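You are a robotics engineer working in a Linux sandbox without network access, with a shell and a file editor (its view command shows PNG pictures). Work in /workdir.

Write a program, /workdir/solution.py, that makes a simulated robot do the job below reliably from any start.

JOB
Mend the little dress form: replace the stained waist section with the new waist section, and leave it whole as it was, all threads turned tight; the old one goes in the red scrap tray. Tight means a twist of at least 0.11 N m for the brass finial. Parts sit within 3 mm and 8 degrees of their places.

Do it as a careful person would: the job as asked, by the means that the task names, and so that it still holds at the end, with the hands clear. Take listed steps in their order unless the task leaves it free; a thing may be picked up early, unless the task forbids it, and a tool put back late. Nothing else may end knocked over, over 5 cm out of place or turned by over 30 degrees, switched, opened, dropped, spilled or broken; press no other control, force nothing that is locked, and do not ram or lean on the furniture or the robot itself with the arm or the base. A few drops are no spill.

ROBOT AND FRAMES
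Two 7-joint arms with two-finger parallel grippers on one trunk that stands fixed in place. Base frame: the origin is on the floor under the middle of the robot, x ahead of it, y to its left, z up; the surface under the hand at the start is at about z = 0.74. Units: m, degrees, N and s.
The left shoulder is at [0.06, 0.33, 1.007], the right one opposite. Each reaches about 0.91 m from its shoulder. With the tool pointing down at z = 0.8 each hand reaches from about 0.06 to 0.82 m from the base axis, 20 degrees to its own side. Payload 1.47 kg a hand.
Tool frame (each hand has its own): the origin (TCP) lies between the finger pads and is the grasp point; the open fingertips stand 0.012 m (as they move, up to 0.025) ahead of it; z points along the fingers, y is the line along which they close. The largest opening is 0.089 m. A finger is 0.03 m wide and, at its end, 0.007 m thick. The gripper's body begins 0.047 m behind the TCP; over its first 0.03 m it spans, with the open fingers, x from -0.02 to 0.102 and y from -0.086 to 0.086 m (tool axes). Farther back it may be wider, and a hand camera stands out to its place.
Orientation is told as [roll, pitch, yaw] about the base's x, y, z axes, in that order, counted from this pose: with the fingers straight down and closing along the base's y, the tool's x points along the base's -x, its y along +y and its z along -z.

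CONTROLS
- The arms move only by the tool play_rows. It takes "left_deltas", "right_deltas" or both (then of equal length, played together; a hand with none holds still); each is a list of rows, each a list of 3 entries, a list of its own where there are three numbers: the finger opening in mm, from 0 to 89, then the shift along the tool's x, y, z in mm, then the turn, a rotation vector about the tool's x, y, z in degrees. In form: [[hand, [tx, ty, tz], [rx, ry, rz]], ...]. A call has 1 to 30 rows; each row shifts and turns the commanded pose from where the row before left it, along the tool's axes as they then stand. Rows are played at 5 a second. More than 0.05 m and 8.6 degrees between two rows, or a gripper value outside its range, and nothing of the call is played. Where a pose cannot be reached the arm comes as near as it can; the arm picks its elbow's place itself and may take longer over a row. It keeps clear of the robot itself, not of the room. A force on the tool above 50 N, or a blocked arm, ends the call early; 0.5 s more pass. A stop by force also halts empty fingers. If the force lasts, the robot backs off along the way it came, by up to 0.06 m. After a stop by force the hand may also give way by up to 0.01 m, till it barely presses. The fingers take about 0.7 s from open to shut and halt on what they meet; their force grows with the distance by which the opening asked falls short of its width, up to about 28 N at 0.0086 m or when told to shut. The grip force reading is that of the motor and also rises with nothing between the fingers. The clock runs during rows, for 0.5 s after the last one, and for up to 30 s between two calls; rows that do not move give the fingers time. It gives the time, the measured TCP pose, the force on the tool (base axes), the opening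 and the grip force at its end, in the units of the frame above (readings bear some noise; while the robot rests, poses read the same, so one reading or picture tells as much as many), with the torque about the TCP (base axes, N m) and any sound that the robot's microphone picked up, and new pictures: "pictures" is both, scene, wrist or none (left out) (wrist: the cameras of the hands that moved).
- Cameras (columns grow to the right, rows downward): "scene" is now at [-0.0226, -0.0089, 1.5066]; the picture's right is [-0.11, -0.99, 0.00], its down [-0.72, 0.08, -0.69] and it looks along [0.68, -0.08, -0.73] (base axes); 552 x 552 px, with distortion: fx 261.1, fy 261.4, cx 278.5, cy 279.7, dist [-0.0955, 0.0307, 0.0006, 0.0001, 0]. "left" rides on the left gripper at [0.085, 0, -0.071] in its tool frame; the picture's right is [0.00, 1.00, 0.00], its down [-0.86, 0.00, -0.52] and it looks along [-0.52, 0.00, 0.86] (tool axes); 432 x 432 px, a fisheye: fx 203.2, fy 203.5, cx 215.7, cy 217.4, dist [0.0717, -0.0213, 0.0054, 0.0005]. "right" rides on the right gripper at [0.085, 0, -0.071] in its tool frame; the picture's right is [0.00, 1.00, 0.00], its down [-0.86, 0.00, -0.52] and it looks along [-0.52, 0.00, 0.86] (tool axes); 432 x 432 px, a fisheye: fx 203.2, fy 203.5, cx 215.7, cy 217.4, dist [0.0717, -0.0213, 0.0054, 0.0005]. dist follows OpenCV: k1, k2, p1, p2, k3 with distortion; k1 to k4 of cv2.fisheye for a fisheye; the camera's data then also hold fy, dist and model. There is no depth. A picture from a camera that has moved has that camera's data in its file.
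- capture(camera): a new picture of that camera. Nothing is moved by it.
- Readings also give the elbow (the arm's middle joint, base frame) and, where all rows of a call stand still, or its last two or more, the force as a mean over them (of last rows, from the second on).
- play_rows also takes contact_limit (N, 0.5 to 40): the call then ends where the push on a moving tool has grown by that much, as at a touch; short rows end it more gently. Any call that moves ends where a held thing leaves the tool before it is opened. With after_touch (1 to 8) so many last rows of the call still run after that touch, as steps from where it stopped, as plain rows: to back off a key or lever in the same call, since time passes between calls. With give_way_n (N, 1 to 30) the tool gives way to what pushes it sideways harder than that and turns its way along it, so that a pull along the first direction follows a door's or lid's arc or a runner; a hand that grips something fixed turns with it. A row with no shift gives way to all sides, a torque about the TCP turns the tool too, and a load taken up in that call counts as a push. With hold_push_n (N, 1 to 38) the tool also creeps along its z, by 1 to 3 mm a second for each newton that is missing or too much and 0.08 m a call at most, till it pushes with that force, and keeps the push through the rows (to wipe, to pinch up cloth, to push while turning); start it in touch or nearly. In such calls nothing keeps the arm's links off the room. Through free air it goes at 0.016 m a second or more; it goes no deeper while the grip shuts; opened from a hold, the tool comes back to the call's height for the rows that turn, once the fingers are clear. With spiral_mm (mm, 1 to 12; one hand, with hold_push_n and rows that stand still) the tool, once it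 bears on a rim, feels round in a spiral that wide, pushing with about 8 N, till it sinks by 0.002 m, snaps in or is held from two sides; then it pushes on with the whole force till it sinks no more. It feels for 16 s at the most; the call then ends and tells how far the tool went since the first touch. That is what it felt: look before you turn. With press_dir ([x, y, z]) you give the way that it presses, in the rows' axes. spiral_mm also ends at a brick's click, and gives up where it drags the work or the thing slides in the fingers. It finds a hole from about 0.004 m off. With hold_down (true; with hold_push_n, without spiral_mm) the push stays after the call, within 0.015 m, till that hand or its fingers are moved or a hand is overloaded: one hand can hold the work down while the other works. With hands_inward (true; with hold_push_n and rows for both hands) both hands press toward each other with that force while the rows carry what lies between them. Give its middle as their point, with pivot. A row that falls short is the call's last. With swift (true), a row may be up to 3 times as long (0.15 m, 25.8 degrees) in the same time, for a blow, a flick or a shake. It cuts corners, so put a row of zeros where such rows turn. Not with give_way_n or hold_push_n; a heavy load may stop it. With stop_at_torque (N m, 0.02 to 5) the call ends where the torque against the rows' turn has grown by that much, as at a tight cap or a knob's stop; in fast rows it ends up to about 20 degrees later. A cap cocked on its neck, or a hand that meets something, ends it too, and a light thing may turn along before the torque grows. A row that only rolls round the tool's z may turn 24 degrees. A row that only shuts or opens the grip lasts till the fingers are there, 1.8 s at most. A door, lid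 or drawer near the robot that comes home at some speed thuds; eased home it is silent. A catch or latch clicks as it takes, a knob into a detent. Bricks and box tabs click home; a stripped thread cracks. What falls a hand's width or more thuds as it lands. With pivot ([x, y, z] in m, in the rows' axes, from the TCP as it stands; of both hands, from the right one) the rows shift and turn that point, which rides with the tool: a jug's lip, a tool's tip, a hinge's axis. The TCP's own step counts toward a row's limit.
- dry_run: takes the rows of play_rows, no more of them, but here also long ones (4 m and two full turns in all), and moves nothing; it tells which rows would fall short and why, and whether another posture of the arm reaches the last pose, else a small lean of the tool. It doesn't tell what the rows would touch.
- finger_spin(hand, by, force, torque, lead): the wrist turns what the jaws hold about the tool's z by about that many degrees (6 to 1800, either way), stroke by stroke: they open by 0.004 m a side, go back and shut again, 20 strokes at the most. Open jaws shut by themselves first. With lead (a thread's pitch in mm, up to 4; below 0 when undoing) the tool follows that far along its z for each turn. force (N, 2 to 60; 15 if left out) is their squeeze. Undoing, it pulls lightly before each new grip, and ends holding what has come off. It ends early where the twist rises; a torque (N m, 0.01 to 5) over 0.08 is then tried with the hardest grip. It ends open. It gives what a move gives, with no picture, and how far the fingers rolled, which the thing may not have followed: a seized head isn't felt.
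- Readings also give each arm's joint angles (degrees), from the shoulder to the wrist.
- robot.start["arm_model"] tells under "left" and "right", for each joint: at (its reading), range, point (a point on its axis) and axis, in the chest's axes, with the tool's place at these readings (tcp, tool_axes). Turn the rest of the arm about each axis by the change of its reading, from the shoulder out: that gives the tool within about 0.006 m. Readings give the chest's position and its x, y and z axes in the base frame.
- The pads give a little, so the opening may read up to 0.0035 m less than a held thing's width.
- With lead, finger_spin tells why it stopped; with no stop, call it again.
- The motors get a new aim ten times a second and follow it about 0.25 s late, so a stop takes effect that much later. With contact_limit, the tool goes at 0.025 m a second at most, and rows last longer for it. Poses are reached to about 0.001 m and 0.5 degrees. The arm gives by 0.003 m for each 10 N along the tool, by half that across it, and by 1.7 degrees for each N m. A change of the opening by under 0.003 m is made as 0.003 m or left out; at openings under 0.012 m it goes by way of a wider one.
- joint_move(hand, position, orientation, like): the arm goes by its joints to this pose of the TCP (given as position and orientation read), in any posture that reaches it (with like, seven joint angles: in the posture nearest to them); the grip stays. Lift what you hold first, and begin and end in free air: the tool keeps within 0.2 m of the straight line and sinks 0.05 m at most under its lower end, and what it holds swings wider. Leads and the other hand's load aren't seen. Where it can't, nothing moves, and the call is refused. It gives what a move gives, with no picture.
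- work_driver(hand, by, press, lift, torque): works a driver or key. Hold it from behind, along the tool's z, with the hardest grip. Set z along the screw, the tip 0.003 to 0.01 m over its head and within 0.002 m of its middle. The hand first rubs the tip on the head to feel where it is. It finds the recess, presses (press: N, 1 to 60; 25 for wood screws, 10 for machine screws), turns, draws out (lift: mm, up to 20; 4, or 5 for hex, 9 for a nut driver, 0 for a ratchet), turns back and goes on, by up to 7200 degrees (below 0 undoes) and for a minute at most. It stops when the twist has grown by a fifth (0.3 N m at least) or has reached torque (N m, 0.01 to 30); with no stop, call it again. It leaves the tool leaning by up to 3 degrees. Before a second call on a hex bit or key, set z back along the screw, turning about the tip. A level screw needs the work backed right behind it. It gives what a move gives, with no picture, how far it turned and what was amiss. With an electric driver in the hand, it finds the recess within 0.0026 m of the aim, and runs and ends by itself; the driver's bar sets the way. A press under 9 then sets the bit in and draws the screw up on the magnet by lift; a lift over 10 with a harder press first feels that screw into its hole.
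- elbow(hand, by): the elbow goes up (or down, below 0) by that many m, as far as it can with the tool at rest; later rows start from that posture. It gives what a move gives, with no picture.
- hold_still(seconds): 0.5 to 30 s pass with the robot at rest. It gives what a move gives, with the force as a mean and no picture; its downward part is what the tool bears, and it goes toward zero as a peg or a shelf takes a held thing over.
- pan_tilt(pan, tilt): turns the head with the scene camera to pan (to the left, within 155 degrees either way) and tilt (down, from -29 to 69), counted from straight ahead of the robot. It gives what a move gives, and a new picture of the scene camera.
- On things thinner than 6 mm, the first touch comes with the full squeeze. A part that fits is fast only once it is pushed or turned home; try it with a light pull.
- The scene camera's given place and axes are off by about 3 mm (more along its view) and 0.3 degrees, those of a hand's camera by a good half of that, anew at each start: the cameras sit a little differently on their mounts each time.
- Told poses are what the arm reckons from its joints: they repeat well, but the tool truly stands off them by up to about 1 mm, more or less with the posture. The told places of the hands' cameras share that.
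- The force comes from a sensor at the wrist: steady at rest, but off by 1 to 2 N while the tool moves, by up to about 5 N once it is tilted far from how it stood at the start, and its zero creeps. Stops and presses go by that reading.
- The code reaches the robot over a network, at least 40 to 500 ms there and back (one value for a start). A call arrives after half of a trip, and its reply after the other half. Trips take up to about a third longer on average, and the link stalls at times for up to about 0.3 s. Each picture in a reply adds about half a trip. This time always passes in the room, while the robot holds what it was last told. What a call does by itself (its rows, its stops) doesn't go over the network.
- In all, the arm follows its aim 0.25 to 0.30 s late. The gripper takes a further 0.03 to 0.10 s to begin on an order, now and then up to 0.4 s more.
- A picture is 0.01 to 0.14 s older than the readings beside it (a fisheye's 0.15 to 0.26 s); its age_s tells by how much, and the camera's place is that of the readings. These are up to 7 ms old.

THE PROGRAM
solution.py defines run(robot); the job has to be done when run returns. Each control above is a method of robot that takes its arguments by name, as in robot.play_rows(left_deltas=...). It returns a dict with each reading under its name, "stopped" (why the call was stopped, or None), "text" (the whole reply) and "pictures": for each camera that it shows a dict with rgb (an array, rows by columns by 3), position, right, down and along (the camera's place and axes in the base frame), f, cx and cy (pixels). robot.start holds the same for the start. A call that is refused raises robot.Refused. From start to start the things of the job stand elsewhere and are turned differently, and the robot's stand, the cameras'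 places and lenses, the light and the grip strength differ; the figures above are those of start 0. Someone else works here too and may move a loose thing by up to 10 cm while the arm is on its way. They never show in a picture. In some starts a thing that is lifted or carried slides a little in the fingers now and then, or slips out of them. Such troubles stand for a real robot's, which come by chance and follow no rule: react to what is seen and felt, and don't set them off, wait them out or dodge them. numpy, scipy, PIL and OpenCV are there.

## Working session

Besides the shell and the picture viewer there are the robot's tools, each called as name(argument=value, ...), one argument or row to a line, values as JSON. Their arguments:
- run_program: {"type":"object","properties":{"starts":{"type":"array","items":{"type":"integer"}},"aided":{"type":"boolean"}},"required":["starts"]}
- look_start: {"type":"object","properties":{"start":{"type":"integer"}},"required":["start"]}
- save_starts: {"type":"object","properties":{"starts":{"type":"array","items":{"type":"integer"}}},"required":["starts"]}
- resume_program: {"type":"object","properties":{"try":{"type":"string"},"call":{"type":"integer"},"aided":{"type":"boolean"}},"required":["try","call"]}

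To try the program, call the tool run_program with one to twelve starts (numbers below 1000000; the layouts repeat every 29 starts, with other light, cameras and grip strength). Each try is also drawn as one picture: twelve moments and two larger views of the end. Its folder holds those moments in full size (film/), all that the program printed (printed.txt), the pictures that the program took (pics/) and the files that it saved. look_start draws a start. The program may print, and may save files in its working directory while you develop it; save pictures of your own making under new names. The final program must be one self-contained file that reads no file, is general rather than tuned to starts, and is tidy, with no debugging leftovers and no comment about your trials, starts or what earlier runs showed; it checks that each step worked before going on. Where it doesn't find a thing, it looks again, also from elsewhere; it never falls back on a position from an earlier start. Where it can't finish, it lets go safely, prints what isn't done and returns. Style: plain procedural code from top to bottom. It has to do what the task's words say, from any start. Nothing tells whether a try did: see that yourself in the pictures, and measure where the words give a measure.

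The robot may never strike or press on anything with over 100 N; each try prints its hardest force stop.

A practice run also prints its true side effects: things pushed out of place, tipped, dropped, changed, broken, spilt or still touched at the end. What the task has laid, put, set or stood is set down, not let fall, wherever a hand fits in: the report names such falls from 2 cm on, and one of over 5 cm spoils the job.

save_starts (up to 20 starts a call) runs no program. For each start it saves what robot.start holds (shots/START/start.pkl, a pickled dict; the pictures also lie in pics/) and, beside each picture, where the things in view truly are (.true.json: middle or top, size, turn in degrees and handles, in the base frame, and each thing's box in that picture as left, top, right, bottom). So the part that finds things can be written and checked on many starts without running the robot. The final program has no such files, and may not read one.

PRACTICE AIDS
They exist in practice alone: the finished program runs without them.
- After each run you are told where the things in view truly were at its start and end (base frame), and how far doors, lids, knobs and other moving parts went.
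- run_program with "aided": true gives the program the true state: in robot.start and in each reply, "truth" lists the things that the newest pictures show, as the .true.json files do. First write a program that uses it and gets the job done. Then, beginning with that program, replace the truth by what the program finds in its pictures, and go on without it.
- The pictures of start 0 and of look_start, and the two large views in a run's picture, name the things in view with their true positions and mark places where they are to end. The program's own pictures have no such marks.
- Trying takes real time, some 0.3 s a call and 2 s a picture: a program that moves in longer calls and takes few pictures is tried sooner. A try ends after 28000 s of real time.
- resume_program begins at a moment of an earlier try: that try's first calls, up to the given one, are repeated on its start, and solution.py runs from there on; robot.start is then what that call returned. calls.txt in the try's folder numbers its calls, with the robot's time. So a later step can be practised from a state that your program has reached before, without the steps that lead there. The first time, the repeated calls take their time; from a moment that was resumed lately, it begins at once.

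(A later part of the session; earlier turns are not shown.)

View /workdir/tmp/a.png

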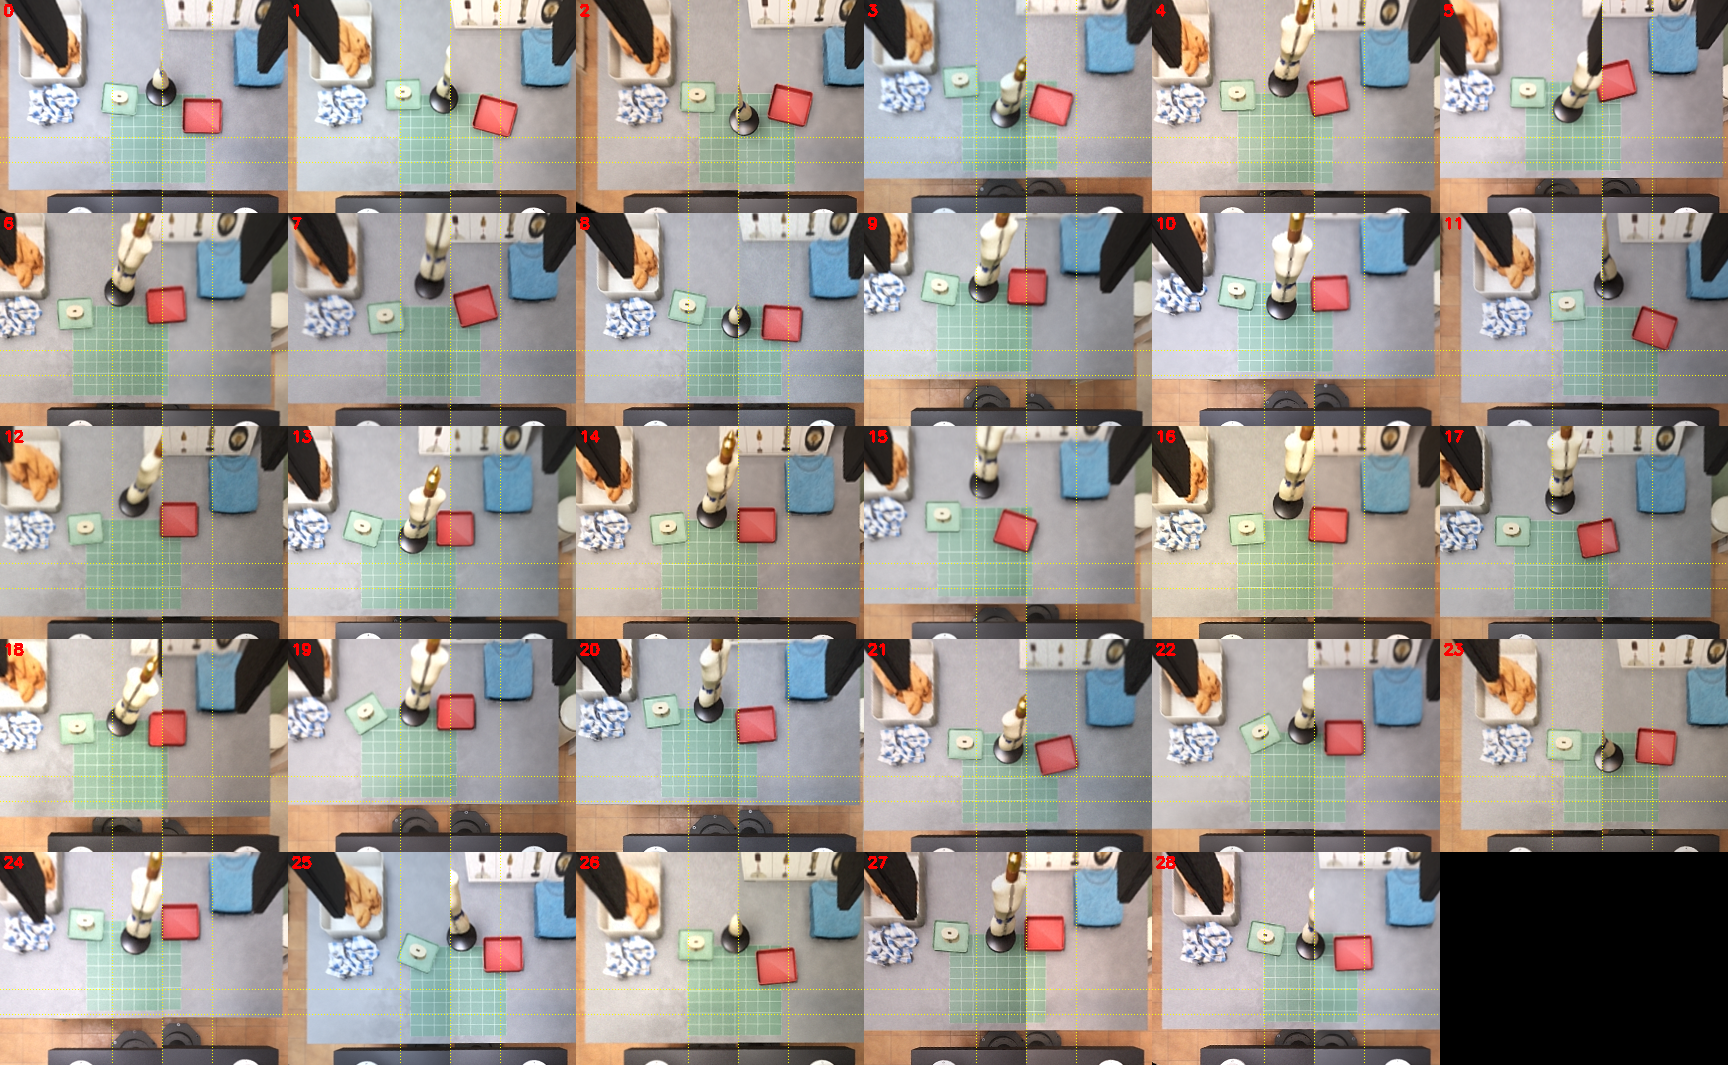

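```bash
cd /workdir && sed -n 1,39p runs/008_start1/printed.txt | cut -c1-220 | grep -v "^    \[" | head -30; cat > dev/a1.py <<'E'
import time, pickle
import numpy as np, cv2
from scipy.spatial.transform import Rotation as Rot
np.set_printoptions(precision=4,suppress=True,linewidth=160)
NOW={}; AIM={}; GAP={}; TRUTH={}; LOG=[]; HELD={}
TILT=60.; SHORT=0.010; RISE=0.0265
BOTTOM={'stained waist':0.839,'new waist':0.839,'rib':0.861,'bust':0.883,'chest':0.905,'shoulder':0.927}
DEPTH={'stained waist':48,'new waist':48,'rib':53,'bust':58,'chest':57,'shoulder':47}
def full(n): return {'finial':'brass finial','neck':'neck block','form':'dress form foot','tray':'red scrap tray'}.get(n,n+' section')
def frame(phi,th):
    f,t=np.radians([phi,th])
    z=np.array([np.cos(f)*np.sin(t),np.sin(f)*np.sin(t),-np.cos(t)]); x=np.array([np.cos(f)*np.cos(t),np.sin(f)*np.cos(t),np.sin(t)])
    return np.stack([x,np.cross(z,x),z],1)
def unit(a): return np.array([np.cos(np.radians(a)),np.sin(np.radians(a)),0.])
def wrap(a): return (a+180)%360-180
def pose(h): return np.array(NOW[h+'_position']),Rot.from_euler('xyz',NOW[h+'_orientation'],degrees=True).as_matrix()@np.diag([-1.,1,-1])
def say(*a):
    LOGF.write(' '.join(str(x) for x in ('%.1f'%NOW['t'],)+a)+'\n'); LOGF.flush()
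def st(h): return '%s p%s o%s F%s M%s g%.1f/%.0f q%s'%(h[0],NOW[h+'_position'],NOW[h+'_orientation'],NOW[h+'_ft_force'],NOW[h+'_moment'],NOW[h+'_finger_gap']*1000,NOW[h+'_gripper_force'],np.round(NOW[h+'_joint angles']).astype(int).tolist())
def note(r,tag=''):
    NOW.update({k:v for k,v in r.items() if k not in('pictures','truth')})
    if r.get('truth'):
        tr=r['truth']; tr=tr['things'] if isinstance(tr,dict) else tr
        for t in tr:
            if 'centre' not in t: continue
            o=TRUTH.get(t['name'])
            if o and t['name'] not in HELD.values() and (np.linalg.norm(np.subtract(o['centre'],t['centre']))>0.003 or abs(wrap(o['yaw']-t['yaw']))>3 and t['name']!='brass finial' or abs(o['tilt']-t['tilt'])>3):
                say('  MOVED',t['name'],o['centre'],o['yaw'],o['tilt'],'->',t['centre'],t['yaw'],t['tilt'])
            TRUTH[t['name']]=dict(t,when=r['t'])
    extra=[l for l in r['text'].split('\n') if not l.startswith(('left','right','chest','head','t:','picture','truth','stopped','scene','{'))]
    if r.get('stopped') or any('sound' in l or 'reach' in l or 'short' in l for l in extra): say('  TEXT',r.get('stopped'),[l[:200] for l in extra])
    LOG.append(dict(tag=tag,now={k:v for k,v in NOW.items() if k!='arm_model'},pics=r.get('pictures'),truth=dict(TRUTH),held=dict(HELD),aim=dict(AIM)))
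    return r
def resync(h):
    p,R=pose(h); phi=np.degrees(np.arctan2(R[0,1],-R[1,1]))
    if h in AIM: phi=AIM[h][1]+wrap(phi-AIM[h][1])
    else: phi=(-180 if h=='left' else 180)+wrap(phi-180)
    AIM[h]=(p,phi,np.degrees(np.arctan2(R[:,2]@unit(phi),-R[2,2])),R)
def plan(h,path,gap,step,turn):
    P,f0,t0,R=AIM[h]; rows=[]
    for p,phi,th in path:
        p0=P; p=np.array(p,float)
        n=int(max(1,np.ceil(np.linalg.norm(p-p0)/step),np.ceil(np.hypot(phi-f0,th-t0)/turn)))
        for i in range(1,n+1):
            P1=p0+(p-p0)*i/n; R1=frame(f0+(phi-f0)*i/n,t0+(th-t0)*i/n)
            rows.append([float(gap),(R.T@(P1-P)*1000).tolist(),Rot.from_matrix(R.T@R1).as_rotvec(degrees=True).tolist()])
            P,R=P1,R1
        f0,t0=phi,th
    return rows,(P,f0,t0,R)
def go(robot,h,*path,gap=None,step=0.035,turn=7.5,look=None,still=0,**kw):
    if gap is not None: GAP[h]=gap
    rows,end=plan(h,path,GAP[h],step,turn)
    rows+=[[float(GAP[h]),[0,0,0],[0,0,0]]]*(still or (1 if look else 0))
    for i in range(0,len(rows),30):
        last=i+30>=len(rows)
        r=robot.play_rows(**{h+'_deltas':rows[i:i+30]},pictures='wrist' if look and last else 'none',**kw)
        AIM[h]=end
        note(r,(look or '')+':'+h)
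        if r['stopped']: break
    err=np.linalg.norm(pose(h)[0]-end[0])
    if r['stopped'] or err>0.003:
        if not r['stopped']: say('  SHORT',err,end[:3],st(h))
        resync(h)
    return not r['stopped'] and err<0.003
def shift(robot,h,d,**kw):
    p,f,t,_=AIM[h]; return go(robot,h,(p+np.array(d),f,t),**kw)
def fingers(robot,h,gap,look=None):
    GAP[h]=gap
    note(robot.play_rows(**{h+'_deltas':[[float(gap),[0,0,0],[0,0,0]]]},pictures='wrist' if look else 'none'),(look or '')+':'+h)
def roll(robot,h,deg,dz=0.,rate=24.,**kw):
    n=int(np.ceil(abs(deg)/rate)); p,f,t,R=AIM[h]; q0=NOW[h+'_joint angles'][6]
    r=note(robot.play_rows(**{h+'_deltas':[[float(GAP[h]),[0,0,dz/n],[0,0,deg/n]]]*n},**kw),'roll:'+h)
    AIM[h]=(p-[0,0,dz/1000],f-deg,t,R@Rot.from_euler('z',deg,degrees=True).as_matrix())
    if r['stopped'] or 'hold_push_n' in kw:
        AIM[h]=(p,f-(NOW[h+'_joint angles'][6]-q0)*(1 if h=='right' else -1),t,R); resync(h)
    return f-AIM[h][1],r['stopped']
def room(h,sign):
    q=NOW[h+'_joint angles'][6]; s=sign if h=='right' else -sign
    return 165-q if s>0 else 165+q
def T(n): return TRUTH[full(n)]
def inhand(h,n,tag):
    t=T(n); p,R=pose(h); f=AIM[h][1]; d=np.array(t['centre'])-p
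    say('  INHAND',n,tag,np.round([d@unit(f)*1000,d@unit(f+90)*1000,d[2]*1000],1),'yaw',round(wrap(t['yaw']-f)),'tilt',t['tilt'],'gap',NOW[h+'_finger_gap'],'fresh',t['when']==NOW['t'])
    return d
class Lost(Exception): pass
def check(h,n):
    if NOW[h+'_finger_gap']<0.02: raise Lost(n)
def rest(robot,h):
    s=1 if h=='left' else -1; p,f,t,_=AIM[h]
    go(robot,h,([p[0],p[1],max(p[2],1.05)],f,t),([0.36,0.36*s,1.12],-150*s,0),gap=89,step=0.045,look='rest')
def set_down(robot,h,n,xy,z,phi,th,opening):
    go(robot,h,([xy[0],xy[1],z+0.012],phi,th),look='low '+n); inhand(h,n,'low'); check(h,n)
    go(robot,h,([xy[0],xy[1],z-0.006],phi,th),contact_limit=2.5,step=0.003); say('down',n,st(h))
    fingers(robot,h,opening)
    shift(robot,h,[0,0,0.06],look='parked '+n); HELD.pop(h); say('parked',n,T(n)['centre'],T(n)['yaw'],T(n)['tilt'])
def unscrew(robot,h,slot):
    s=1 if h=='left' else -1; x,y,_=T('finial')['centre']; f0=-180*s+s*50
    go(robot,h,([x-0.03,y,1.06],f0,0),gap=60,look='finial far'); x,y,_=T('finial')['centre']
    go(robot,h,([x,y,1.035],f0,0),look='finial over'); say(st(h))
    x,y,_=T('finial')['centre']
    go(robot,h,([x,y,0.996],f0,0),gap=50,look='finial at'); tot=0; HELD[h]=full('finial')
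    for i in range(14):
        a=room(h,1)
        if a>10: roll(robot,h,a)
        x,y,_=T('finial')['centre']
        go(robot,h,([x,y,0.996+tot/360e3],AIM[h][1],0),look='finial stroke' if i<2 else None)
        fingers(robot,h,10); say('shut',st(h)); a=room(h,-1)
        if i==0:
            for k in range(3): d,_=roll(robot,h,-4,rate=2); tot-=d; say('  break',st(h))
            a=room(h,-1)
        d,stop=roll(robot,h,-a,-a/360,stop_at_torque=0.25); tot-=d; say('turn',round(tot),st(h))
        if tot>1500:
            free=shift(robot,h,[0,0,0.005],contact_limit=3,step=0.0025); say('pull',free,st(h))
            if free: break
            go(robot,h,([x,y,0.996+tot/360e3],AIM[h][1],0))
        fingers(robot,h,50 if i==0 else 40,look='finial stroke end' if i==0 else None)
    shift(robot,h,[0,0,0.02],look='held finial'); inhand(h,'finial','lifted'); check(h,'finial')
    p=AIM[h][0]; go(robot,h,(p+[-0.09,0.03*s,0],AIM[h][1],0))
    if abs(AIM[h][1]-f0)>30: roll(robot,h,AIM[h][1]-f0)
    go(robot,h,([slot[0],slot[1],0.9],-160*s,0))
    set_down(robot,h,'finial',slot,0.767,-160*s,0,55)
def neck_off(robot,h,slot):
    s=1 if h=='left' else -1; x,y,_=T('neck')['centre']; f0=-160*s
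    go(robot,h,([x-0.12,y+0.05*s,1.03],f0,0),([x,y,1.02],f0,0),look='neck over'); x,y,_=T('neck')['centre']
    go(robot,h,([x,y,0.9765],f0,0),gap=50,look='neck at'); fingers(robot,h,10); HELD[h]=full('neck')
    shift(robot,h,[0,0,0.035],step=0.01,look='held neck'); inhand(h,'neck','lifted'); check(h,'neck')
    go(robot,h,(AIM[h][0]+[-0.09,0.03*s,0],f0,0),([slot[0],slot[1],0.9],f0,0))
    set_down(robot,h,'neck',slot,0.7675,f0,0,55)
def side(h,yaw): return yaw if h=='left' else yaw+180
def section_off(robot,h,n,slot,z,phi_park):
    F=T('form'); phi=side(h,F['yaw']); u=unit(phi); c=np.array(F['centre']); c[2]=0
    p=AIM[h][0]; pre=[] if p[2]>0.95 else [([min(p[0],c[0]-0.17),p[1],0.95],AIM[h][1],TILT)]
    go(robot,h,*pre,(c-0.1*u+[-0.04,0,1.02],phi,TILT),(c-0.05*u+[0,0,1.0],phi,TILT),gap=80,look='post '+n,step=0.045)
    F=T('form'); phi=side(h,F['yaw']); u=unit(phi); g=np.array(T(n)['centre']); g[2]=BOTTOM[n]+RISE; g-=SHORT*u
    go(robot,h,([g[0],g[1],max(g[2]+0.03,0.93)],phi,TILT),(g,phi,TILT),look='at '+n)
    fingers(robot,h,20); say('grip',n,st(h)); HELD[h]=full(n)
    go(robot,h,([g[0],g[1],0.981+RISE+0.006],phi,TILT),step=0.015,look='held '+n); inhand(h,n,'lifted'); check(h,n)
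    a=AIM[h][0]+[-0.11,0,0]; v=unit(phi_park); xy=np.array(slot)-SHORT*v[:2]
    go(robot,h,(a,phi,TILT),([xy[0],xy[1],0.87],phi_park,TILT))
    set_down(robot,h,n,xy,z+RISE,phi_park,TILT,DEPTH[n]+22)
def fetch(robot,n,slot):
    h='left'; t=T(n); phi=wrap(t['yaw']+180); c=np.array(t['centre'])
    go(robot,h,([c[0]-0.05,c[1]+0.03,1.0],AIM[h][1],0),gap=75); roll(robot,h,AIM[h][1]-phi)
    go(robot,h,([c[0],c[1],0.86],phi,0),look='over '+n); t=T(n); c=np.array(t['centre']); phi=wrap(t['yaw']+180)
    go(robot,h,([c[0],c[1],0.80],phi,0),look='near '+n); t=T(n); c=np.array(t['centre']); phi=wrap(t['yaw']+180)
    go(robot,h,([c[0],c[1],0.744+0.0265],phi,0)); fingers(robot,h,20); say('grip',n,st(h)); HELD[h]=full(n)
    shift(robot,h,[0,0,0.05],look='held top '+n); inhand(h,n,'lifted'); check(h,n)
    go(robot,h,([slot[0]+0.02,c[1],0.84],85,0),([slot[0],slot[1],0.84],85,0))
    set_down(robot,h,n,slot,0.74+0.0265,85,0,72)
def insert(robot,h,n,target,phi,th,z_in,z_seat,u):
    v=np.cross([0,0,1],u); top=AIM[h][0][2]
    tries=[(0,0),(.8,0),(-.8,0),(1.6,0),(-1.6,0),(0,.8),(0,-.8),(.8,.8),(-.8,-.8),(.8,-.8),(-.8,.8),(2.4,0),(-2.4,0)]
    for k,(a,b) in enumerate(tries):
        xy=target+(a*u+b*v)/1000; z=AIM[h][0][2]+(0.0015 if k else 0)
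        go(robot,h,([xy[0],xy[1],z],phi,th))
        ok=go(robot,h,([xy[0],xy[1],z_in],phi,th),contact_limit=2,step=0.003); say('  peck',n,(a,b),ok,st(h))
        if ok: break
    else: raise Lost('insert '+n)
    for k in range(5):
        ok=go(robot,h,([xy[0],xy[1],z_seat-0.003],phi,th),contact_limit=4,step=0.005); say('  seat',n,round((pose(h)[0][2]-z_seat)*1000,1),st(h))
        if pose(h)[0][2]<z_seat+0.0015: break
def section_on(robot,h,n):
    t=T(n); phi=side(h,t['yaw']); c=np.array(t['centre']); c[2]=0; p=AIM[h][0]
    go(robot,h,([min(p[0],c[0]+0.05),p[1],max(p[2],0.95)],AIM[h][1],AIM[h][2]),(c-SHORT*unit(phi)+[0,0,0.9],phi,TILT),(c-SHORT*unit(phi)+[0,0,0.82],phi,TILT),gap=DEPTH[n]+24,look='over '+n,step=0.045)
    t=T(n); phi=side(h,t['yaw']); c=np.array(t['centre']); c[2]=0
    go(robot,h,(c-SHORT*unit(phi)+[0,0,0.8],phi,TILT),(c-SHORT*unit(phi)+[0,0,0.74+RISE],phi,TILT)); fingers(robot,h,20); say('grip',n,st(h)); HELD[h]=full(n)
    shift(robot,h,[0,0,0.02],look='held '+n); inhand(h,n,'lifted'); check(h,n)
    F=T('form'); phi=side(h,F['yaw']); u=unit(phi); c=np.array(F['centre']); c[2]=0; top=0.981+RISE+0.004
    go(robot,h,(AIM[h][0]+[0,0,0.06],AIM[h][1],TILT),(c-0.08*u+[-0.11,0,top],phi,TILT),(c-0.07*u+[0,0,top],phi,TILT),look='standoff '+n); d=inhand(h,n,'standoff'); check(h,n)
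    F=T('form'); phi=side(h,F['yaw']); u=unit(phi); c=np.array(F['centre']); c[2]=0
    off={'new waist':1,'rib':-2,'bust':-4,'chest':-3,'shoulder':1}[n]*0.001*unit(F['yaw']+90)
    target=c+off-SHORT*u
    go(robot,h,([target[0],target[1],top],phi,TILT),look='above '+n); inhand(h,n,'above')
    insert(robot,h,n,target,phi,TILT,0.962+RISE,BOTTOM[n]+RISE,u)
    fingers(robot,h,80); p=AIM[h][0]
    go(robot,h,(p+[0,0,0.03]-0.01*u,phi,TILT),(c-0.05*u+[0,0,1.0],phi,TILT),look='on '+n); HELD.pop(h); say('on',n,T(n)['centre'],T(n)['yaw'],T(n)['tilt'],T('form')['centre'],T('form')['yaw'])
    go(robot,h,(c-0.1*u+[-0.06,0,1.02],phi,TILT))
def pick_top(robot,h,n,z):
    s=1 if h=='left' else -1; f0=-160*s; c=T(n)['centre']
    go(robot,h,([c[0],c[1],max(0.95,AIM[h][0][2]-0.1)],f0,0),([c[0],c[1],0.82],f0,0),gap=55,look='over '+n,step=0.045); c=T(n)['centre']
    go(robot,h,([c[0],c[1],0.8],f0,0),([c[0],c[1],z],f0,0),look='table '+n); fingers(robot,h,10); say('grip',n,st(h)); HELD[h]=full(n)
    shift(robot,h,[0,0,0.02],look='held '+n); inhand(h,n,'lifted'); check(h,n)
def neck_on(robot,h):
    s=1 if h=='left' else -1; pick_top(robot,h,'neck',0.7675); c=np.array(T('form')['centre']); c[2]=0; f0=-160*s
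    go(robot,h,(AIM[h][0]+[0,0,0.06],f0,0),(c+[-0.12,0.04*s,1.025],f0,0),(c+[0,0,1.025],f0,0),look='above neck'); inhand(h,'neck','above'); check(h,'neck')
    c=np.array(T('form')['centre']); c[2]=0
    go(robot,h,(c+[0,0,1.012],f0,0))
    insert(robot,h,'neck',c,f0,0,0.989,0.9765,unit(f0))
    fingers(robot,h,55); shift(robot,h,[0,0,0.05],look='on neck'); HELD.pop(h); say('on neck',T('neck')['centre'],T('neck')['yaw'],T('neck')['tilt'])
    shift(robot,h,[-0.1,0.04*s,0])
def finial_on(robot,h):
    s=1 if h=='left' else -1; pick_top(robot,h,'finial',0.767); c=np.array(T('form')['centre']); c[2]=0; f0=-160*s
    go(robot,h,(AIM[h][0]+[0,0,0.06],f0,0),(c+[-0.12,0.04*s,1.03],f0,0),(c+[0,0,1.03],f0,0),look='above finial'); inhand(h,'finial','above'); check(h,'finial')
    a=room(h,-1)
    if a>10: roll(robot,h,-a)
    c=np.array(T('form')['centre']); c[2]=0; f=AIM[h][1]
    go(robot,h,(c+[0,0,1.012],f,0),look='above finial 2'); inhand(h,'finial','above2'); say(st(h))
    go(robot,h,(c+[0,0,0.998],f,0),contact_limit=2,step=0.002); say('touch',st(h))
    tot=0
    for i in range(14):
        z=pose(h)[0][2]; a=room(h,1)
        if i==0: d,stop=roll(robot,h,a,hold_push_n=3,stop_at_torque=0.08,rate=15)
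        else: d,stop=roll(robot,h,a,a/360,stop_at_torque=0.06,rate=24 if tot<1300 else 10)
        tot+=d; say('screw',round(tot),st(h))
        if stop: break
        fingers(robot,h,40,look='screw %d'%i); say('   truth',T('finial')['centre'],T('finial')['yaw'],T('finial')['tilt'],T('form')['centre'],T('form')['yaw'])
        z=pose(h)[0][2]; roll(robot,h,-room(h,-1)); c=np.array(T('form')['centre']); c[2]=z
        go(robot,h,(c,AIM[h][1],0)); fingers(robot,h,10)
    fingers(robot,h,40,look='screw end'); say('   truth',T('finial')['centre'],T('finial')['yaw'],T('finial')['tilt'],T('form')['centre'],T('form')['yaw'])
    if room(h,1)<90: roll(robot,h,-100)
    fingers(robot,h,10); say('grip',st(h)); m0=NOW[h+'_moment'][2]
    for k in range(25):
        roll(robot,h,2,rate=1); say('  tighten',st(h))
        if abs(NOW[h+'_moment'][2]-m0)>0.17: break
    fingers(robot,h,55); shift(robot,h,[0,0,0.04],look='done'); HELD.pop(h); say('   truth',T('finial')['centre'],T('finial')['yaw'],T('finial')['tilt'],T('form')['centre'],T('form')['yaw'])
def job(robot):
    F=T('form'); fh='left' if F['centre'][1]>0 else 'right'; sh='left' if F['yaw']>-92 else 'right'; other={'left':'right','right':'left'}
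    x=float(np.clip(min(F['centre'][0]-0.15,T('tray')['centre'][0]-0.16),0.32,0.37))
    ys=[-0.26,-0.15,-0.04,0.07,0.18] if sh=='left' else [0.33,0.22,0.11,0.0,-0.11]
    fs=[0.50,0.42] if fh=='left' else [-0.43,-0.35]
    park=-92 if sh=='left' else 88
    say('plan',fh,sh,x,F['centre'],F['yaw'])
    rest(robot,other[fh])
    unscrew(robot,fh,[x,fs[0]]); neck_off(robot,fh,[x,fs[1]])
    if fh!=sh: rest(robot,fh)
    else: p=AIM[fh][0]; go(robot,fh,([p[0],p[1],1.0],AIM[fh][1],0))
    for n,y in zip(['shoulder','chest','bust','rib'],ys): section_off(robot,sh,n,[x,y],0.74,park)
    c=T('tray')['centre']; F=T('form')
    section_off(robot,sh,'stained waist',c[:2],0.744,-40 if sh=='left' else 70)
    p=AIM[sh][0]; go(robot,sh,(p+[-0.08,0,0.1],AIM[sh][1],TILT),([0.36,p[1]/2,1.05],AIM[sh][1],TILT))
    rest(robot,sh)
    fetch(robot,'new waist',[x,ys[4]])
    shift(robot,'left',[0,0,0.15]); roll(robot,'left',AIM['left'][1]+100)
    if sh=='right': rest(robot,'left')
    for n in ['new waist','rib','bust','chest','shoulder']: section_on(robot,sh,n)
    if fh!=sh: rest(robot,sh)
    neck_on(robot,fh); finial_on(robot,fh); rest(robot,fh)
def run(robot):
    global LOGF
    LOGF=open('log.txt','w'); t0=time.time()
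    note(robot.start,'start')
    for h in ('left','right'): resync(h); GAP[h]=89
    try: job(robot); print('done',NOW['t'])
    except Lost as e:
        print('lost',e,NOW['t'])
        for h in list(HELD):
            HELD.pop(h); note(robot.hold_still(seconds=1)); rest(robot,h)
    except Exception:
        import traceback; print(traceback.format_exc()[-600:])
    print('wall',round(time.time()-t0))
    pickle.dump([l for l in LOG],open('log.pkl','wb'))
E
cp dev/a1.py solution.py
```

```text
 t 3.3 [0.3291, -0.3596, 1.1004] [0.1, 0.3, -90.1] F [0.0, 0.0, 0.1] M [0.0, -0.01, 0.01] gap 0.0889 0.1 q [27.1, -43.8, -20.5, 128.6, -13.8, 93.2, -78.8] None
 t 6.8 [0.5588, 0.0292, 1.0404] [-0.1, 0.1, 90.2] F [0.0, 0.2, -0.4] M [-0.02, 0.0, 0.01] gap 0.05 0.1 q [45.0, 22.2, -18.4, 77.1, 7.0, 81.7, -62.9] None
 t 8.0 [0.5595, 0.0287, 0.9967] [0.1, 0.0, 89.7] F [-0.5, 0.6, 0.0] M [-0.07, -0.08, 0.0] gap 0.0448 0.0 q [44.9, 22.4, -17.6, 83.8, 6.9, 74.9, -63.5] None
back t 9.8 [0.5594, 0.0288, 0.9962] [0.2, 0.0, -11.8] F [-0.1, 0.8, 0.0] M [-0.12, -0.02, 0.0] gap 0.0381 0.0 q [34.3, 21.6, -4.0, 84.0, 1.3, 74.5, -161.5] None
shut t 11.3 [0.5597, 0.0289, 0.9964] [-0.2, 0.3, -11.8] F [0.4, 0.3, 0.6] M [0.0, -0.09, 0.01] gap 0.0276 24.9 q [34.1, 21.8, -3.9, 83.6, 1.8, 74.9, -161.8] None
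turn t 14.9 [0.5587, 0.0294, 0.9973] [0.0, -0.1, -44.9] F [-1.2, 2.3, 0.4] M [-0.06, -0.04, 0.01] gap 0.0269 25.1 q [71.1, 30.8, -54.2, 83.3, 25.1, 78.5, 150.8] None
tot 312.6 wall 24.844853162765503
back t 19.6 [0.5595, 0.0282, 0.9977] [0.0, 0.0, -1.0] F [0.2, 0.2, 0.5] M [-0.03, 0.03, 0.0] gap 0.0385 0.0 q [36.5, 21.7, -6.7, 83.7, 2.5, 74.8, -151.4] None
shut t 21.1 [0.5586, 0.029, 0.9964] [0.0, 0.0, -0.8] F [-0.1, 0.0, 0.2] M [-0.07, -0.03, 0.01] gap 0.0276 24.7 q [36.5, 21.5, -6.7, 84.2, 2.5, 74.5, -151.2] None
turn t 24.7 [0.5588, 0.0294, 0.9974] [-0.1, -0.1, -44.6] F [-0.3, -0.6, -2.9] M [0.0, -0.03, -0.02] gap 0.0276 24.7 q [71.4, 31.3, -55.0, 83.2, 25.8, 78.8, 150.8] None
tot 614.6 wall 46.909850120544434
back t 29.4 [0.5585, 0.0296, 0.9981] [0.1, 0.2, -0.5] F [-0.2, 0.4, -0.4] M [-0.07, -0.03, 0.0] gap 0.0381 0.0 q [36.8, 21.6, -7.3, 83.8, 2.8, 75.0, -151.2] None
shut t 31.2 [0.559, 0.0293, 0.998] [-0.3, -0.1, -0.4] F [-0.8, 1.4, 0.0] M [0.0, -0.03, 0.02] gap 0.028 25.1 q [36.8, 21.3, -7.3, 84.2, 2.9, 74.4, -151.1] None
turn t 34.8 [0.559, 0.0293, 0.9989] [-0.1, -0.2, -44.1] F [-1.0, 0.2, -0.4] M [0.07, -0.1, -0.02] gap 0.028 25.2 q [71.4, 31.1, -54.9, 83.1, 25.7, 78.8, 151.4] None
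tot 917.1 wall 68.20294570922852
back t 39.5 [0.559, 0.0287, 0.9991] [0.0, 0.0, -0.7] F [-0.6, 0.4, -0.1] M [-0.06, -0.09, 0.0] gap 0.0381 0.2 q [34.9, 21.5, -4.8, 83.7, 1.9, 74.9, -150.8] None
shut t 40.9 [0.559, 0.0291, 0.9981] [0.0, 0.0, -0.5] F [0.0, 0.2, 0.4] M [-0.05, -0.04, 0.02] gap 0.028 25.2 q [34.9, 21.5, -4.9, 83.8, 1.9, 74.8, -150.6] None
turn t 45.3 [0.559, 0.0289, 0.9991] [0.0, -0.1, -45.1] F [0.4, 0.4, -2.7] M [-0.07, -0.06, 0.02] gap 0.028 24.5 q [70.9, 30.9, -54.2, 82.9, 25.1, 78.8, 150.7] None
tot 1218.4 wall 92.0346360206604
back t 50.8 [0.5588, 0.0298, 0.9996] [-0.5, -0.2, -1.0] F [-0.5, 0.7, 0.1] M [-0.09, -0.08, 0.01] gap 0.0381 0.0 q [34.4, 21.0, -4.3, 84.5, 1.9, 74.2, -151.1] None
shut t 52.4 [0.5593, 0.029, 0.9996] [0.0, 0.2, -0.6] F [-0.7, 2.1, 0.3] M [-0.03, 0.0, 0.01] gap 0.0273 25.1 q [34.5, 21.6, -4.4, 83.3, 1.7, 75.2, -150.6] None
turn t 56.0 [0.5593, 0.0289, 1.0005] [-0.1, 0.2, -45.1] F [0.0, 0.5, 0.1] M [-0.01, -0.04, 0.01] gap 0.0269 25.2 q [70.7, 31.4, -54.5, 82.1, 25.5, 79.7, 150.5] None
tot 1519.5 wall 115.0191421508789
back t 60.9 [0.5588, 0.0282, 1.0008] [0.2, 0.0, -1.0] F [-0.4, 0.5, 0.1] M [-0.06, -0.07, 0.02] gap 0.0385 0.1 q [36.9, 21.8, -7.2, 83.1, 2.6, 75.5, -151.4] None
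shut t 62.3 [0.5592, 0.029, 1.0005] [0.2, 0.1, -0.7] F [-1.0, 1.2, 0.1] M [-0.08, -0.09, 0.01] gap 0.0276 24.9 q [36.9, 21.8, -7.3, 83.1, 2.6, 75.4, -151.3] None
turn t 65.9 [0.5592, 0.0287, 1.0014] [-0.2, 0.2, -44.2] F [-1.7, 0.2, -0.6] M [-0.15, -0.08, 0.02] gap 0.0276 24.8 q [70.1, 31.0, -53.5, 82.0, 25.0, 79.7, 151.8] None
tot 1822.6 wall 136.1114101409912
pull t 67.3 [0.5592, 0.0287, 1.0014] [-0.1, 0.2, -44.4] F [-0.5, 0.2, -5.0] M [-0.08, -0.11, 0.02] gap 0.0276 24.8 q [70.0, 31.0, -53.4, 81.9, 24.9, 79.7, 151.7] None
   truth brass finial [0.559, 0.029, 0.991] -13.0 0 [0.974, 1.008]
   truth dress form foot [0.559, 0.029, 0.86] -111.0 0 [0.74, 0.981]
```

run_program(
  starts=[0,1,2,3],
  aided=true,
)

```text
start 0: the program ran to its end; ended at 98 s after 51 calls; force stops 0; side effects: form finial is still touched; picture: runs/010_start0/film.png
truly, at the start (base frame, m): dress form foot middle [0.585, 0.008, 0.86], turned -95.0 degrees; seat section middle [0.588, 0.008, 0.806], turned -95.0 degrees; hip section middle [0.588, 0.008, 0.828], turned -95.0 degrees; new waist section middle [0.553, 0.171, 0.755], turned -96.0 degrees; rib section middle [0.583, 0.008, 0.872], turned -95.0 degrees; bust section middle [0.581, 0.008, 0.894], turned -95.0 degrees; chest section middle [0.582, 0.008, 0.916], turned -95.0 degrees; shoulder section middle [0.586, 0.008, 0.938], turned -95.0 degrees; neck block middle [0.586, 0.008, 0.959], turned -95.0 degrees; brass finial middle [0.585, 0.008, 0.986], turned -95.0 degrees; stained waist section middle [0.586, 0.008, 0.85], turned -95.0 degrees; red scrap tray top [0.483, -0.154, 0.744], turned -91.0 degrees; red scrap tray middle [0.483, -0.154, 0.752], turned -91.0 degrees; green spares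 tray middle [0.553, 0.171, 0.746], turned -96.0 degrees
truly, at the end (base frame, m): dress form foot middle [0.582, 0.008, 0.86], turned -91.0 degrees; seat section middle [0.584, 0.008, 0.806], turned -91.0 degrees; hip section middle [0.584, 0.008, 0.828], turned -91.0 degrees; new waist section middle [0.553, 0.171, 0.755], turned -96.0 degrees; rib section middle [0.579, 0.008, 0.872], turned -91.0 degrees; bust section middle [0.577, 0.008, 0.894], turned -91.0 degrees; chest section middle [0.578, 0.008, 0.916], turned -91.0 degrees; shoulder section middle [0.582, 0.008, 0.938], turned -91.0 degrees; neck block middle [0.582, 0.008, 0.959], turned -91.0 degrees; brass finial middle [0.325, 0.499, 0.768], turned 11.0 degrees; stained waist section middle [0.582, 0.008, 0.85], turned -91.0 degrees; red scrap tray top [0.483, -0.154, 0.744], turned -91.0 degrees; pressing cloth middle [0.519, 0.441, 0.756], its own corners [[0.473, 0.546, 0.741], [0.46, 0.4, 0.74], [0.577, 0.387, 0.741], [0.589, 0.536, 0.741]], 30% lying open; green spares tray middle [0.553, 0.171, 0.746], turned -96.0 degrees; mending basket middle [0.745, 0.415, 0.767], turned -90.0 degrees; patched orange t-shirt middle [0.756, 0.421, 0.778], its own corners (two of the hem, then the upper outer ends) [[0.786, 0.398, 0.745], [0.728, 0.409, 0.745], [0.661, 0.389, 0.745], [0.806, 0.464, 0.745]], the middle of its top edge [0.721, 0.425, 0.804], 17% lying open
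i,th),look='low '+n); inhand(h,n,'low'); check(h,n)
    ~~^^^^^^^^^^^^^^^^^^^^^^^^^^^^^^^^^^^^^^^^^^^^^^^^^^^^^^
  File "solution.py", line 58, in go
    note(r,(look or '')+':'+h)
    ~~~~^^^^^^^^^^^^^^^^^^^^^^
  File "solution.py", line 27, in note
    if o and t['name'] not in HELD.values() and (np.linalg.norm(np.subtract(o['centre'],t['centre']))>0.003 or abs(wrap(o['yaw']-t['yaw']))>3 and t['name']!='brass finial' or abs(o['tilt']-t['tilt'])>3):
                                                                                                                        ~^^^^^^^
KeyError: 'yaw'

wall 186

start 1: the program ran to its end; ended at 101 s after 51 calls; force stops 0; side effects: form finial is still touched; picture: runs/010_start1/film.png
truly, at the start (base frame, m): dress form foot middle [0.559, 0.029, 0.86], turned -111.0 degrees; seat section middle [0.562, 0.028, 0.806], turned -111.0 degrees; hip section middle [0.562, 0.028, 0.828], turned -111.0 degrees; new waist section middle [0.575, 0.193, 0.755], turned -89.0 degrees; rib section middle [0.557, 0.03, 0.872], turned -111.0 degrees; bust section middle [0.555, 0.031, 0.894], turned -111.0 degrees; chest section middle [0.556, 0.03, 0.916], turned -111.0 degrees; shoulder section middle [0.56, 0.029, 0.938], turned -111.0 degrees; neck block middle [0.559, 0.029, 0.959], turned -111.0 degrees; brass finial middle [0.559, 0.029, 0.986], turned -111.0 degrees; stained waist section middle [0.56, 0.029, 0.85], turned -111.0 degrees; red scrap tray top [0.482, -0.175, 0.744], turned -105.0 degrees; red scrap tray middle [0.482, -0.175, 0.752], turned -105.0 degrees
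truly, at the end (base frame, m): dress form foot middle [0.559, 0.029, 0.86], turned -111.0 degrees; seat section middle [0.562, 0.028, 0.806], turned -111.0 degrees; hip section middle [0.562, 0.028, 0.828], turned -111.0 degrees; new waist section middle [0.575, 0.193, 0.755], turned -89.0 degrees; rib section middle [0.557, 0.03, 0.872], turned -111.0 degrees; bust section middle [0.555, 0.031, 0.894], turned -111.0 degrees; chest section middle [0.556, 0.03, 0.916], turned -111.0 degrees; shoulder section middle [0.56, 0.029, 0.938], turned -111.0 degrees; neck block middle [0.559, 0.029, 0.959], turned -111.0 degrees; brass finial middle [0.322, 0.5, 0.768], turned 2.0 degrees; stained waist section middle [0.56, 0.029, 0.85], turned -111.0 degrees; red scrap tray top [0.482, -0.175, 0.744], turned -105.0 degrees; pressing cloth middle [0.519, 0.441, 0.756], its own corners [[0.473, 0.546, 0.741], [0.46, 0.4, 0.74], [0.577, 0.387, 0.741], [0.589, 0.536, 0.741]], 30% lying open; green spares tray middle [0.575, 0.193, 0.746], turned -89.0 degrees; mending basket middle [0.745, 0.415, 0.767], turned -90.0 degrees; red scrap tray middle [0.482, -0.175, 0.752], turned -105.0 degrees
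i,th),look='low '+n); inhand(h,n,'low'); check(h,n)
    ~~^^^^^^^^^^^^^^^^^^^^^^^^^^^^^^^^^^^^^^^^^^^^^^^^^^^^^^
  File "solution.py", line 58, in go
    note(r,(look or '')+':'+h)
    ~~~~^^^^^^^^^^^^^^^^^^^^^^
  File "solution.py", line 27, in note
    if o and t['name'] not in HELD.values() and (np.linalg.norm(np.subtract(o['centre'],t['centre']))>0.003 or abs(wrap(o['yaw']-t['yaw']))>3 and t['name']!='brass finial' or abs(o['tilt']-t['tilt'])>3):
                                                                                                                        ~^^^^^^^
KeyError: 'yaw'

wall 205

start 2: the program ran to its end; ended at 6 s after 2 calls; force stops 0; side effects: none; picture: runs/010_start2/film.png
truly, at the start (base frame, m): dress form foot middle [0.471, -0.019, 0.86], turned -79.0 degrees; seat section middle [0.473, -0.019, 0.806], turned -79.0 degrees; hip section middle [0.473, -0.019, 0.828], turned -79.0 degrees; new waist section middle [0.562, 0.165, 0.755], turned -91.0 degrees; rib section middle [0.468, -0.02, 0.872], turned -79.0 degrees; bust section middle [0.466, -0.02, 0.894], turned -79.0 degrees; chest section middle [0.467, -0.02, 0.916], turned -79.0 degrees; shoulder section middle [0.471, -0.019, 0.938], turned -79.0 degrees; neck block middle [0.471, -0.019, 0.959], turned -79.0 degrees; brass finial middle [0.471, -0.019, 0.986], turned -79.0 degrees; stained waist section middle [0.471, -0.019, 0.85], turned -79.0 degrees; red scrap tray top [0.523, -0.198, 0.744], turned -104.0 degrees; red scrap tray middle [0.523, -0.198, 0.752], turned -104.0 degrees; green spares tray middle [0.562, 0.165, 0.746], turned -91.0 degrees
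truly, at the end (base frame, m): dress form foot middle [0.471, -0.019, 0.86], turned -79.0 degrees; seat section middle [0.473, -0.019, 0.806], turned -79.0 degrees; hip section middle [0.473, -0.019, 0.828], turned -79.0 degrees; new waist section middle [0.562, 0.165, 0.755], turned -91.0 degrees; rib section middle [0.468, -0.02, 0.872], turned -79.0 degrees; bust section middle [0.466, -0.02, 0.894], turned -79.0 degrees; chest section middle [0.467, -0.02, 0.916], turned -79.0 degrees; shoulder section middle [0.471, -0.019, 0.938], turned -79.0 degrees; neck block middle [0.471, -0.019, 0.959], turned -79.0 degrees; brass finial middle [0.471, -0.019, 0.986], turned -79.0 degrees; stained waist section middle [0.471, -0.019, 0.85], turned -79.0 degrees; red scrap tray top [0.523, -0.198, 0.744], turned -104.0 degrees; red scrap tray middle [0.523, -0.198, 0.752], turned -104.0 degrees; green spares tray middle [0.562, 0.165, 0.746], turned -91.0 degrees; pressing cloth middle [0.519, 0.391, 0.756], its own corners [[0.473, 0.496, 0.741], [0.46, 0.35, 0.74], [0.577, 0.337, 0.741], [0.589, 0.486, 0.741]], 30% lying open
,look='finial far'); x,y,_=T('finial')['centre']
    ~~^^^^^^^^^^^^^^^^^^^^^^^^^^^^^^^^^^^^^^^^^^^^^^^^^^^^^^^^^
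  File "solution.py", line 58, in go
    note(r,(look or '')+':'+h)
    ~~~~^^^^^^^^^^^^^^^^^^^^^^
  File "solution.py", line 27, in note
    if o and t['name'] not in HELD.values() and (np.linalg.norm(np.subtract(o['centre'],t['centre']))>0.003 or abs(wrap(o['yaw']-t['yaw']))>3 and t['name']!='brass finial' or abs(o['tilt']-t['tilt'])>3):
                                                                                                                        ~^^^^^^^
KeyError: 'yaw'

wall 5

start 3: the program ran to its end; ended at 0 s after 0 calls; force stops 0; side effects: none; picture: runs/010_start3/film.png
truly, at the start (base frame, m): dress form foot middle [0.5, 0.088, 0.86], turned -73.0 degrees; seat section middle [0.502, 0.089, 0.806], turned -73.0 degrees; hip section middle [0.502, 0.089, 0.828], turned -73.0 degrees; new waist section middle [0.623, 0.264, 0.755], turned -86.0 degrees; rib section middle [0.497, 0.087, 0.872], turned -73.0 degrees; bust section middle [0.495, 0.087, 0.894], turned -73.0 degrees; chest section middle [0.497, 0.087, 0.916], turned -73.0 degrees; shoulder section middle [0.501, 0.088, 0.938], turned -73.0 degrees; neck block middle [0.5, 0.088, 0.959], turned -73.0 degrees; brass finial middle [0.5, 0.088, 0.986], turned -73.0 degrees; stained waist section middle [0.5, 0.088, 0.85], turned -73.0 degrees; red scrap tray top [0.524, -0.093, 0.744], turned -106.0 degrees
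truly, at the end (base frame, m): dress form foot middle [0.5, 0.088, 0.86], turned -73.0 degrees; seat section middle [0.502, 0.089, 0.806], turned -73.0 degrees; hip section middle [0.502, 0.089, 0.828], turned -73.0 degrees; new waist section middle [0.623, 0.264, 0.755], turned -86.0 degrees; rib section middle [0.497, 0.087, 0.872], turned -73.0 degrees; bust section middle [0.495, 0.087, 0.894], turned -73.0 degrees; chest section middle [0.497, 0.087, 0.916], turned -73.0 degrees; shoulder section middle [0.501, 0.088, 0.938], turned -73.0 degrees; neck block middle [0.5, 0.088, 0.959], turned -73.0 degrees; brass finial middle [0.5, 0.088, 0.986], turned -73.0 degrees; stained waist section middle [0.5, 0.088, 0.85], turned -73.0 degrees; red scrap tray top [0.524, -0.093, 0.744], turned -106.0 degrees
Traceback (most recent call last):
  File "solution.py", line 243, in run
    try: job(robot); print('done',NOW['t'])
         ~~~^^^^^^^
  File "solution.py", line 218, in job
    x=float(np.clip(min(F['centre'][0]-0.15,T('tray')['centre'][0]-0.16),0.32,0.37))
                                            ~^^^^^^^^
  File "solution.py", line 80, in T
    def T(n): return TRUTH[full(n)]
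                     ~~~~~^^^^^^^^^
KeyError: 'red scrap tray'

wall 0
```

```bash
cd /workdir && cut -c1-210 runs/010_start0/log.txt; python3 - <<'E'
s=open('dev/a1.py').read()
s=s.replace("""            if 'centre' not in t: continue
""","""            if 'top' in t and 'tray' in t['name'] and t['name'] not in TRUTH: t=dict(t,centre=t['top'],tilt=0)
            if 'centre' not in t or 'yaw' not in t or 'tilt' not in t: continue
""")
s=s.replace("np.subtract(o['centre'],t['centre']))>0.003","np.subtract(o['centre'],t['centre'])[:2 if 'tray' in t['name'] else 3])>0.003")
s=s.replace("    rest(robot,other[fh])\n","    rest(robot,other[fh])\n")
s=s.replace("""    x=float(np.clip(min(F['centre'][0]-0.15,T('tray')['centre'][0]-0.16),0.32,0.37))""","""    x=float(np.clip(min(F['centre'][0]-0.15,T('tray')['centre'][0]-0.16 if full('tray') in TRUTH else 0),0.32,0.37))""")
open('dev/a1.py','w').write(s)
E
cp dev/a1.py solution.py
```

```text
0.0 plan left right 0.32299999999999995 [0.585, 0.008, 0.86] -95.0
6.0 l p[0.5847, 0.0075, 1.0342] o[0.0, 0.3, 49.9] F[0.3, -0.3, -0.1] M[0.06, 0.04, -0.01] g60.1/0 q[50, 32, -29, 65, 15, 86, -106]
11.4 shut l p[0.5855, 0.0084, 0.9958] o[0.1, 0.1, -7.3] F[-0.2, 1.9, -0.2] M[0.03, 0.01, 0.0] g27.9/28 q[47, 31, -22, 72, 11, 79, -162]
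12.6   break l p[0.5854, 0.008, 0.9959] o[0.2, 0.1, -3.6] F[0.1, 2.5, -0.2] M[0.04, 0.04, -0.07] g27.9/28 q[47, 31, -22, 72, 12, 79, -158]
13.7   break l p[0.5853, 0.0081, 0.9959] o[0.1, 0.1, 0.5] F[-0.1, 2.6, -0.3] M[0.02, 0.0, -0.04] g27.9/28 q[47, 31, -23, 72, 12, 79, -154]
14.8   break l p[0.5851, 0.0081, 0.9959] o[0.1, 0.1, 4.8] F[0.0, 2.5, 0.1] M[0.04, 0.02, -0.05] g27.9/28 q[48, 31, -23, 72, 12, 79, -150]
18.3 turn 327 l p[0.5843, 0.0082, 0.9967] o[0.1, 0.0, -39.6] F[0.0, 2.6, -0.4] M[0.08, 0.0, -0.02] g27.9/28 q[73, 51, -75, 70, 48, 92, 148]
25.6 shut l p[0.5847, 0.0082, 0.9971] o[0.1, -0.1, 7.3] F[-0.7, 2.0, -0.1] M[0.07, 0.01, 0.01] g27.5/29 q[48, 31, -24, 72, 12, 79, -148]
29.1 turn 640 l p[0.5845, 0.0082, 0.9982] o[0.2, 0.0, -39.7] F[0.0, 2.0, -2.8] M[0.0, -0.02, 0.0] g27.5/28 q[72, 50, -74, 70, 47, 91, 148]
36.0 shut l p[0.5834, 0.0081, 0.9991] o[0.2, 0.1, 6.8] F[-0.5, 1.1, 0.2] M[0.04, 0.02, -0.01] g27.5/28 q[48, 31, -24, 72, 12, 80, -148]
39.5 turn 954 l p[0.5837, 0.0082, 0.9999] o[0.1, -0.1, -39.6] F[-0.2, 2.6, 0.0] M[0.02, 0.05, -0.02] g27.5/28 q[73, 50, -75, 70, 48, 92, 148]
46.5 shut l p[0.5838, 0.0079, 0.9994] o[0.2, -0.2, 7.0] F[-0.8, 2.0, 0.3] M[0.0, 0.0, -0.01] g27.5/28 q[47, 30, -23, 72, 11, 79, -148]
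50.1 turn 1266 l p[0.5839, 0.0077, 1.0006] o[0.2, 0.0, -40.2] F[0.2, 2.8, -0.7] M[0.2, 0.0, -0.02] g27.5/28 q[72, 50, -74, 69, 48, 92, 148]
56.7 shut l p[0.5839, 0.008, 1.0013] o[0.1, -0.2, 7.4] F[-0.7, 2.1, 0.4] M[0.02, 0.02, 0.01] g27.9/28 q[48, 31, -25, 72, 12, 80, -148]
60.2 turn 1579 l p[0.5837, 0.0078, 1.0023] o[0.2, 0.1, -40.1] F[0.0, 2.4, -2.2] M[0.05, 0.0, -0.01] g27.9/28 q[72, 50, -75, 69, 48, 92, 148]
61.4   TEXT stopped in row 2 (left hand): the force on the tool changed by as much as was asked; the commanded pose now lies on the row's line, as far along as the tool got []
61.4 pull False l p[0.5837, 0.0084, 1.002] o[0.1, 0.0, -40.3] F[-0.5, 1.8, 0.2] M[0.05, 0.01, 0.0] g27.9/28 q[72, 50, -74, 69, 48, 92, 148]
69.0 shut l p[0.583, 0.0083, 1.0009] o[0.1, 0.2, 7.1] F[-0.6, 2.0, 0.2] M[0.06, 0.0, 0.0] g27.5/28 q[47, 31, -23, 72, 12, 80, -148]
72.5 turn 1892 l p[0.5832, 0.0074, 1.0019] o[0.2, 0.1, -40.3] F[0.1, 2.6, -0.5] M[0.1, -0.02, -0.02] g27.5/28 q[72, 50, -74, 69, 47, 92, 148]
73.7   TEXT stopped in row 2 (left hand): the force on the tool changed by as much as was asked; the commanded pose now lies on the row's line, as far along as the tool got []
73.7 pull False l p[0.5832, 0.0077, 1.0018] o[0.1, 0.1, -40.5] F[-0.4, 2.5, -2.0] M[0.09, -0.04, 0.0] g27.5/28 q[72, 50, -74, 69, 47, 92, 148]
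81.3 shut l p[0.583, 0.0081, 1.0016] o[-0.1, 0.1, 6.3] F[-0.6, 2.0, 0.0] M[0.05, 0.0, 0.0] g27.5/28 q[47, 30, -23, 72, 12, 80, -149]
84.8 turn 2205 l p[0.5829, 0.0073, 1.0038] o[-0.1, -0.1, -40.0] F[-0.8, 1.8, -0.1] M[0.09, 0.06, 0.0] g27.5/28 q[72, 49, -74, 69, 47, 92, 148]
85.9 pull True l p[0.5829, 0.0067, 1.0085] o[-0.2, -0.2, -40.3] F[-0.1, -0.3, -0.7] M[0.03, -0.01, -0.01] g27.5/28 q[72, 49, -74, 68, 47, 92, 148]
87.0   INHAND finial lifted [ -0.8   0.9 -10.7] yaw 171 tilt 1 gap 0.0275 fresh True
```

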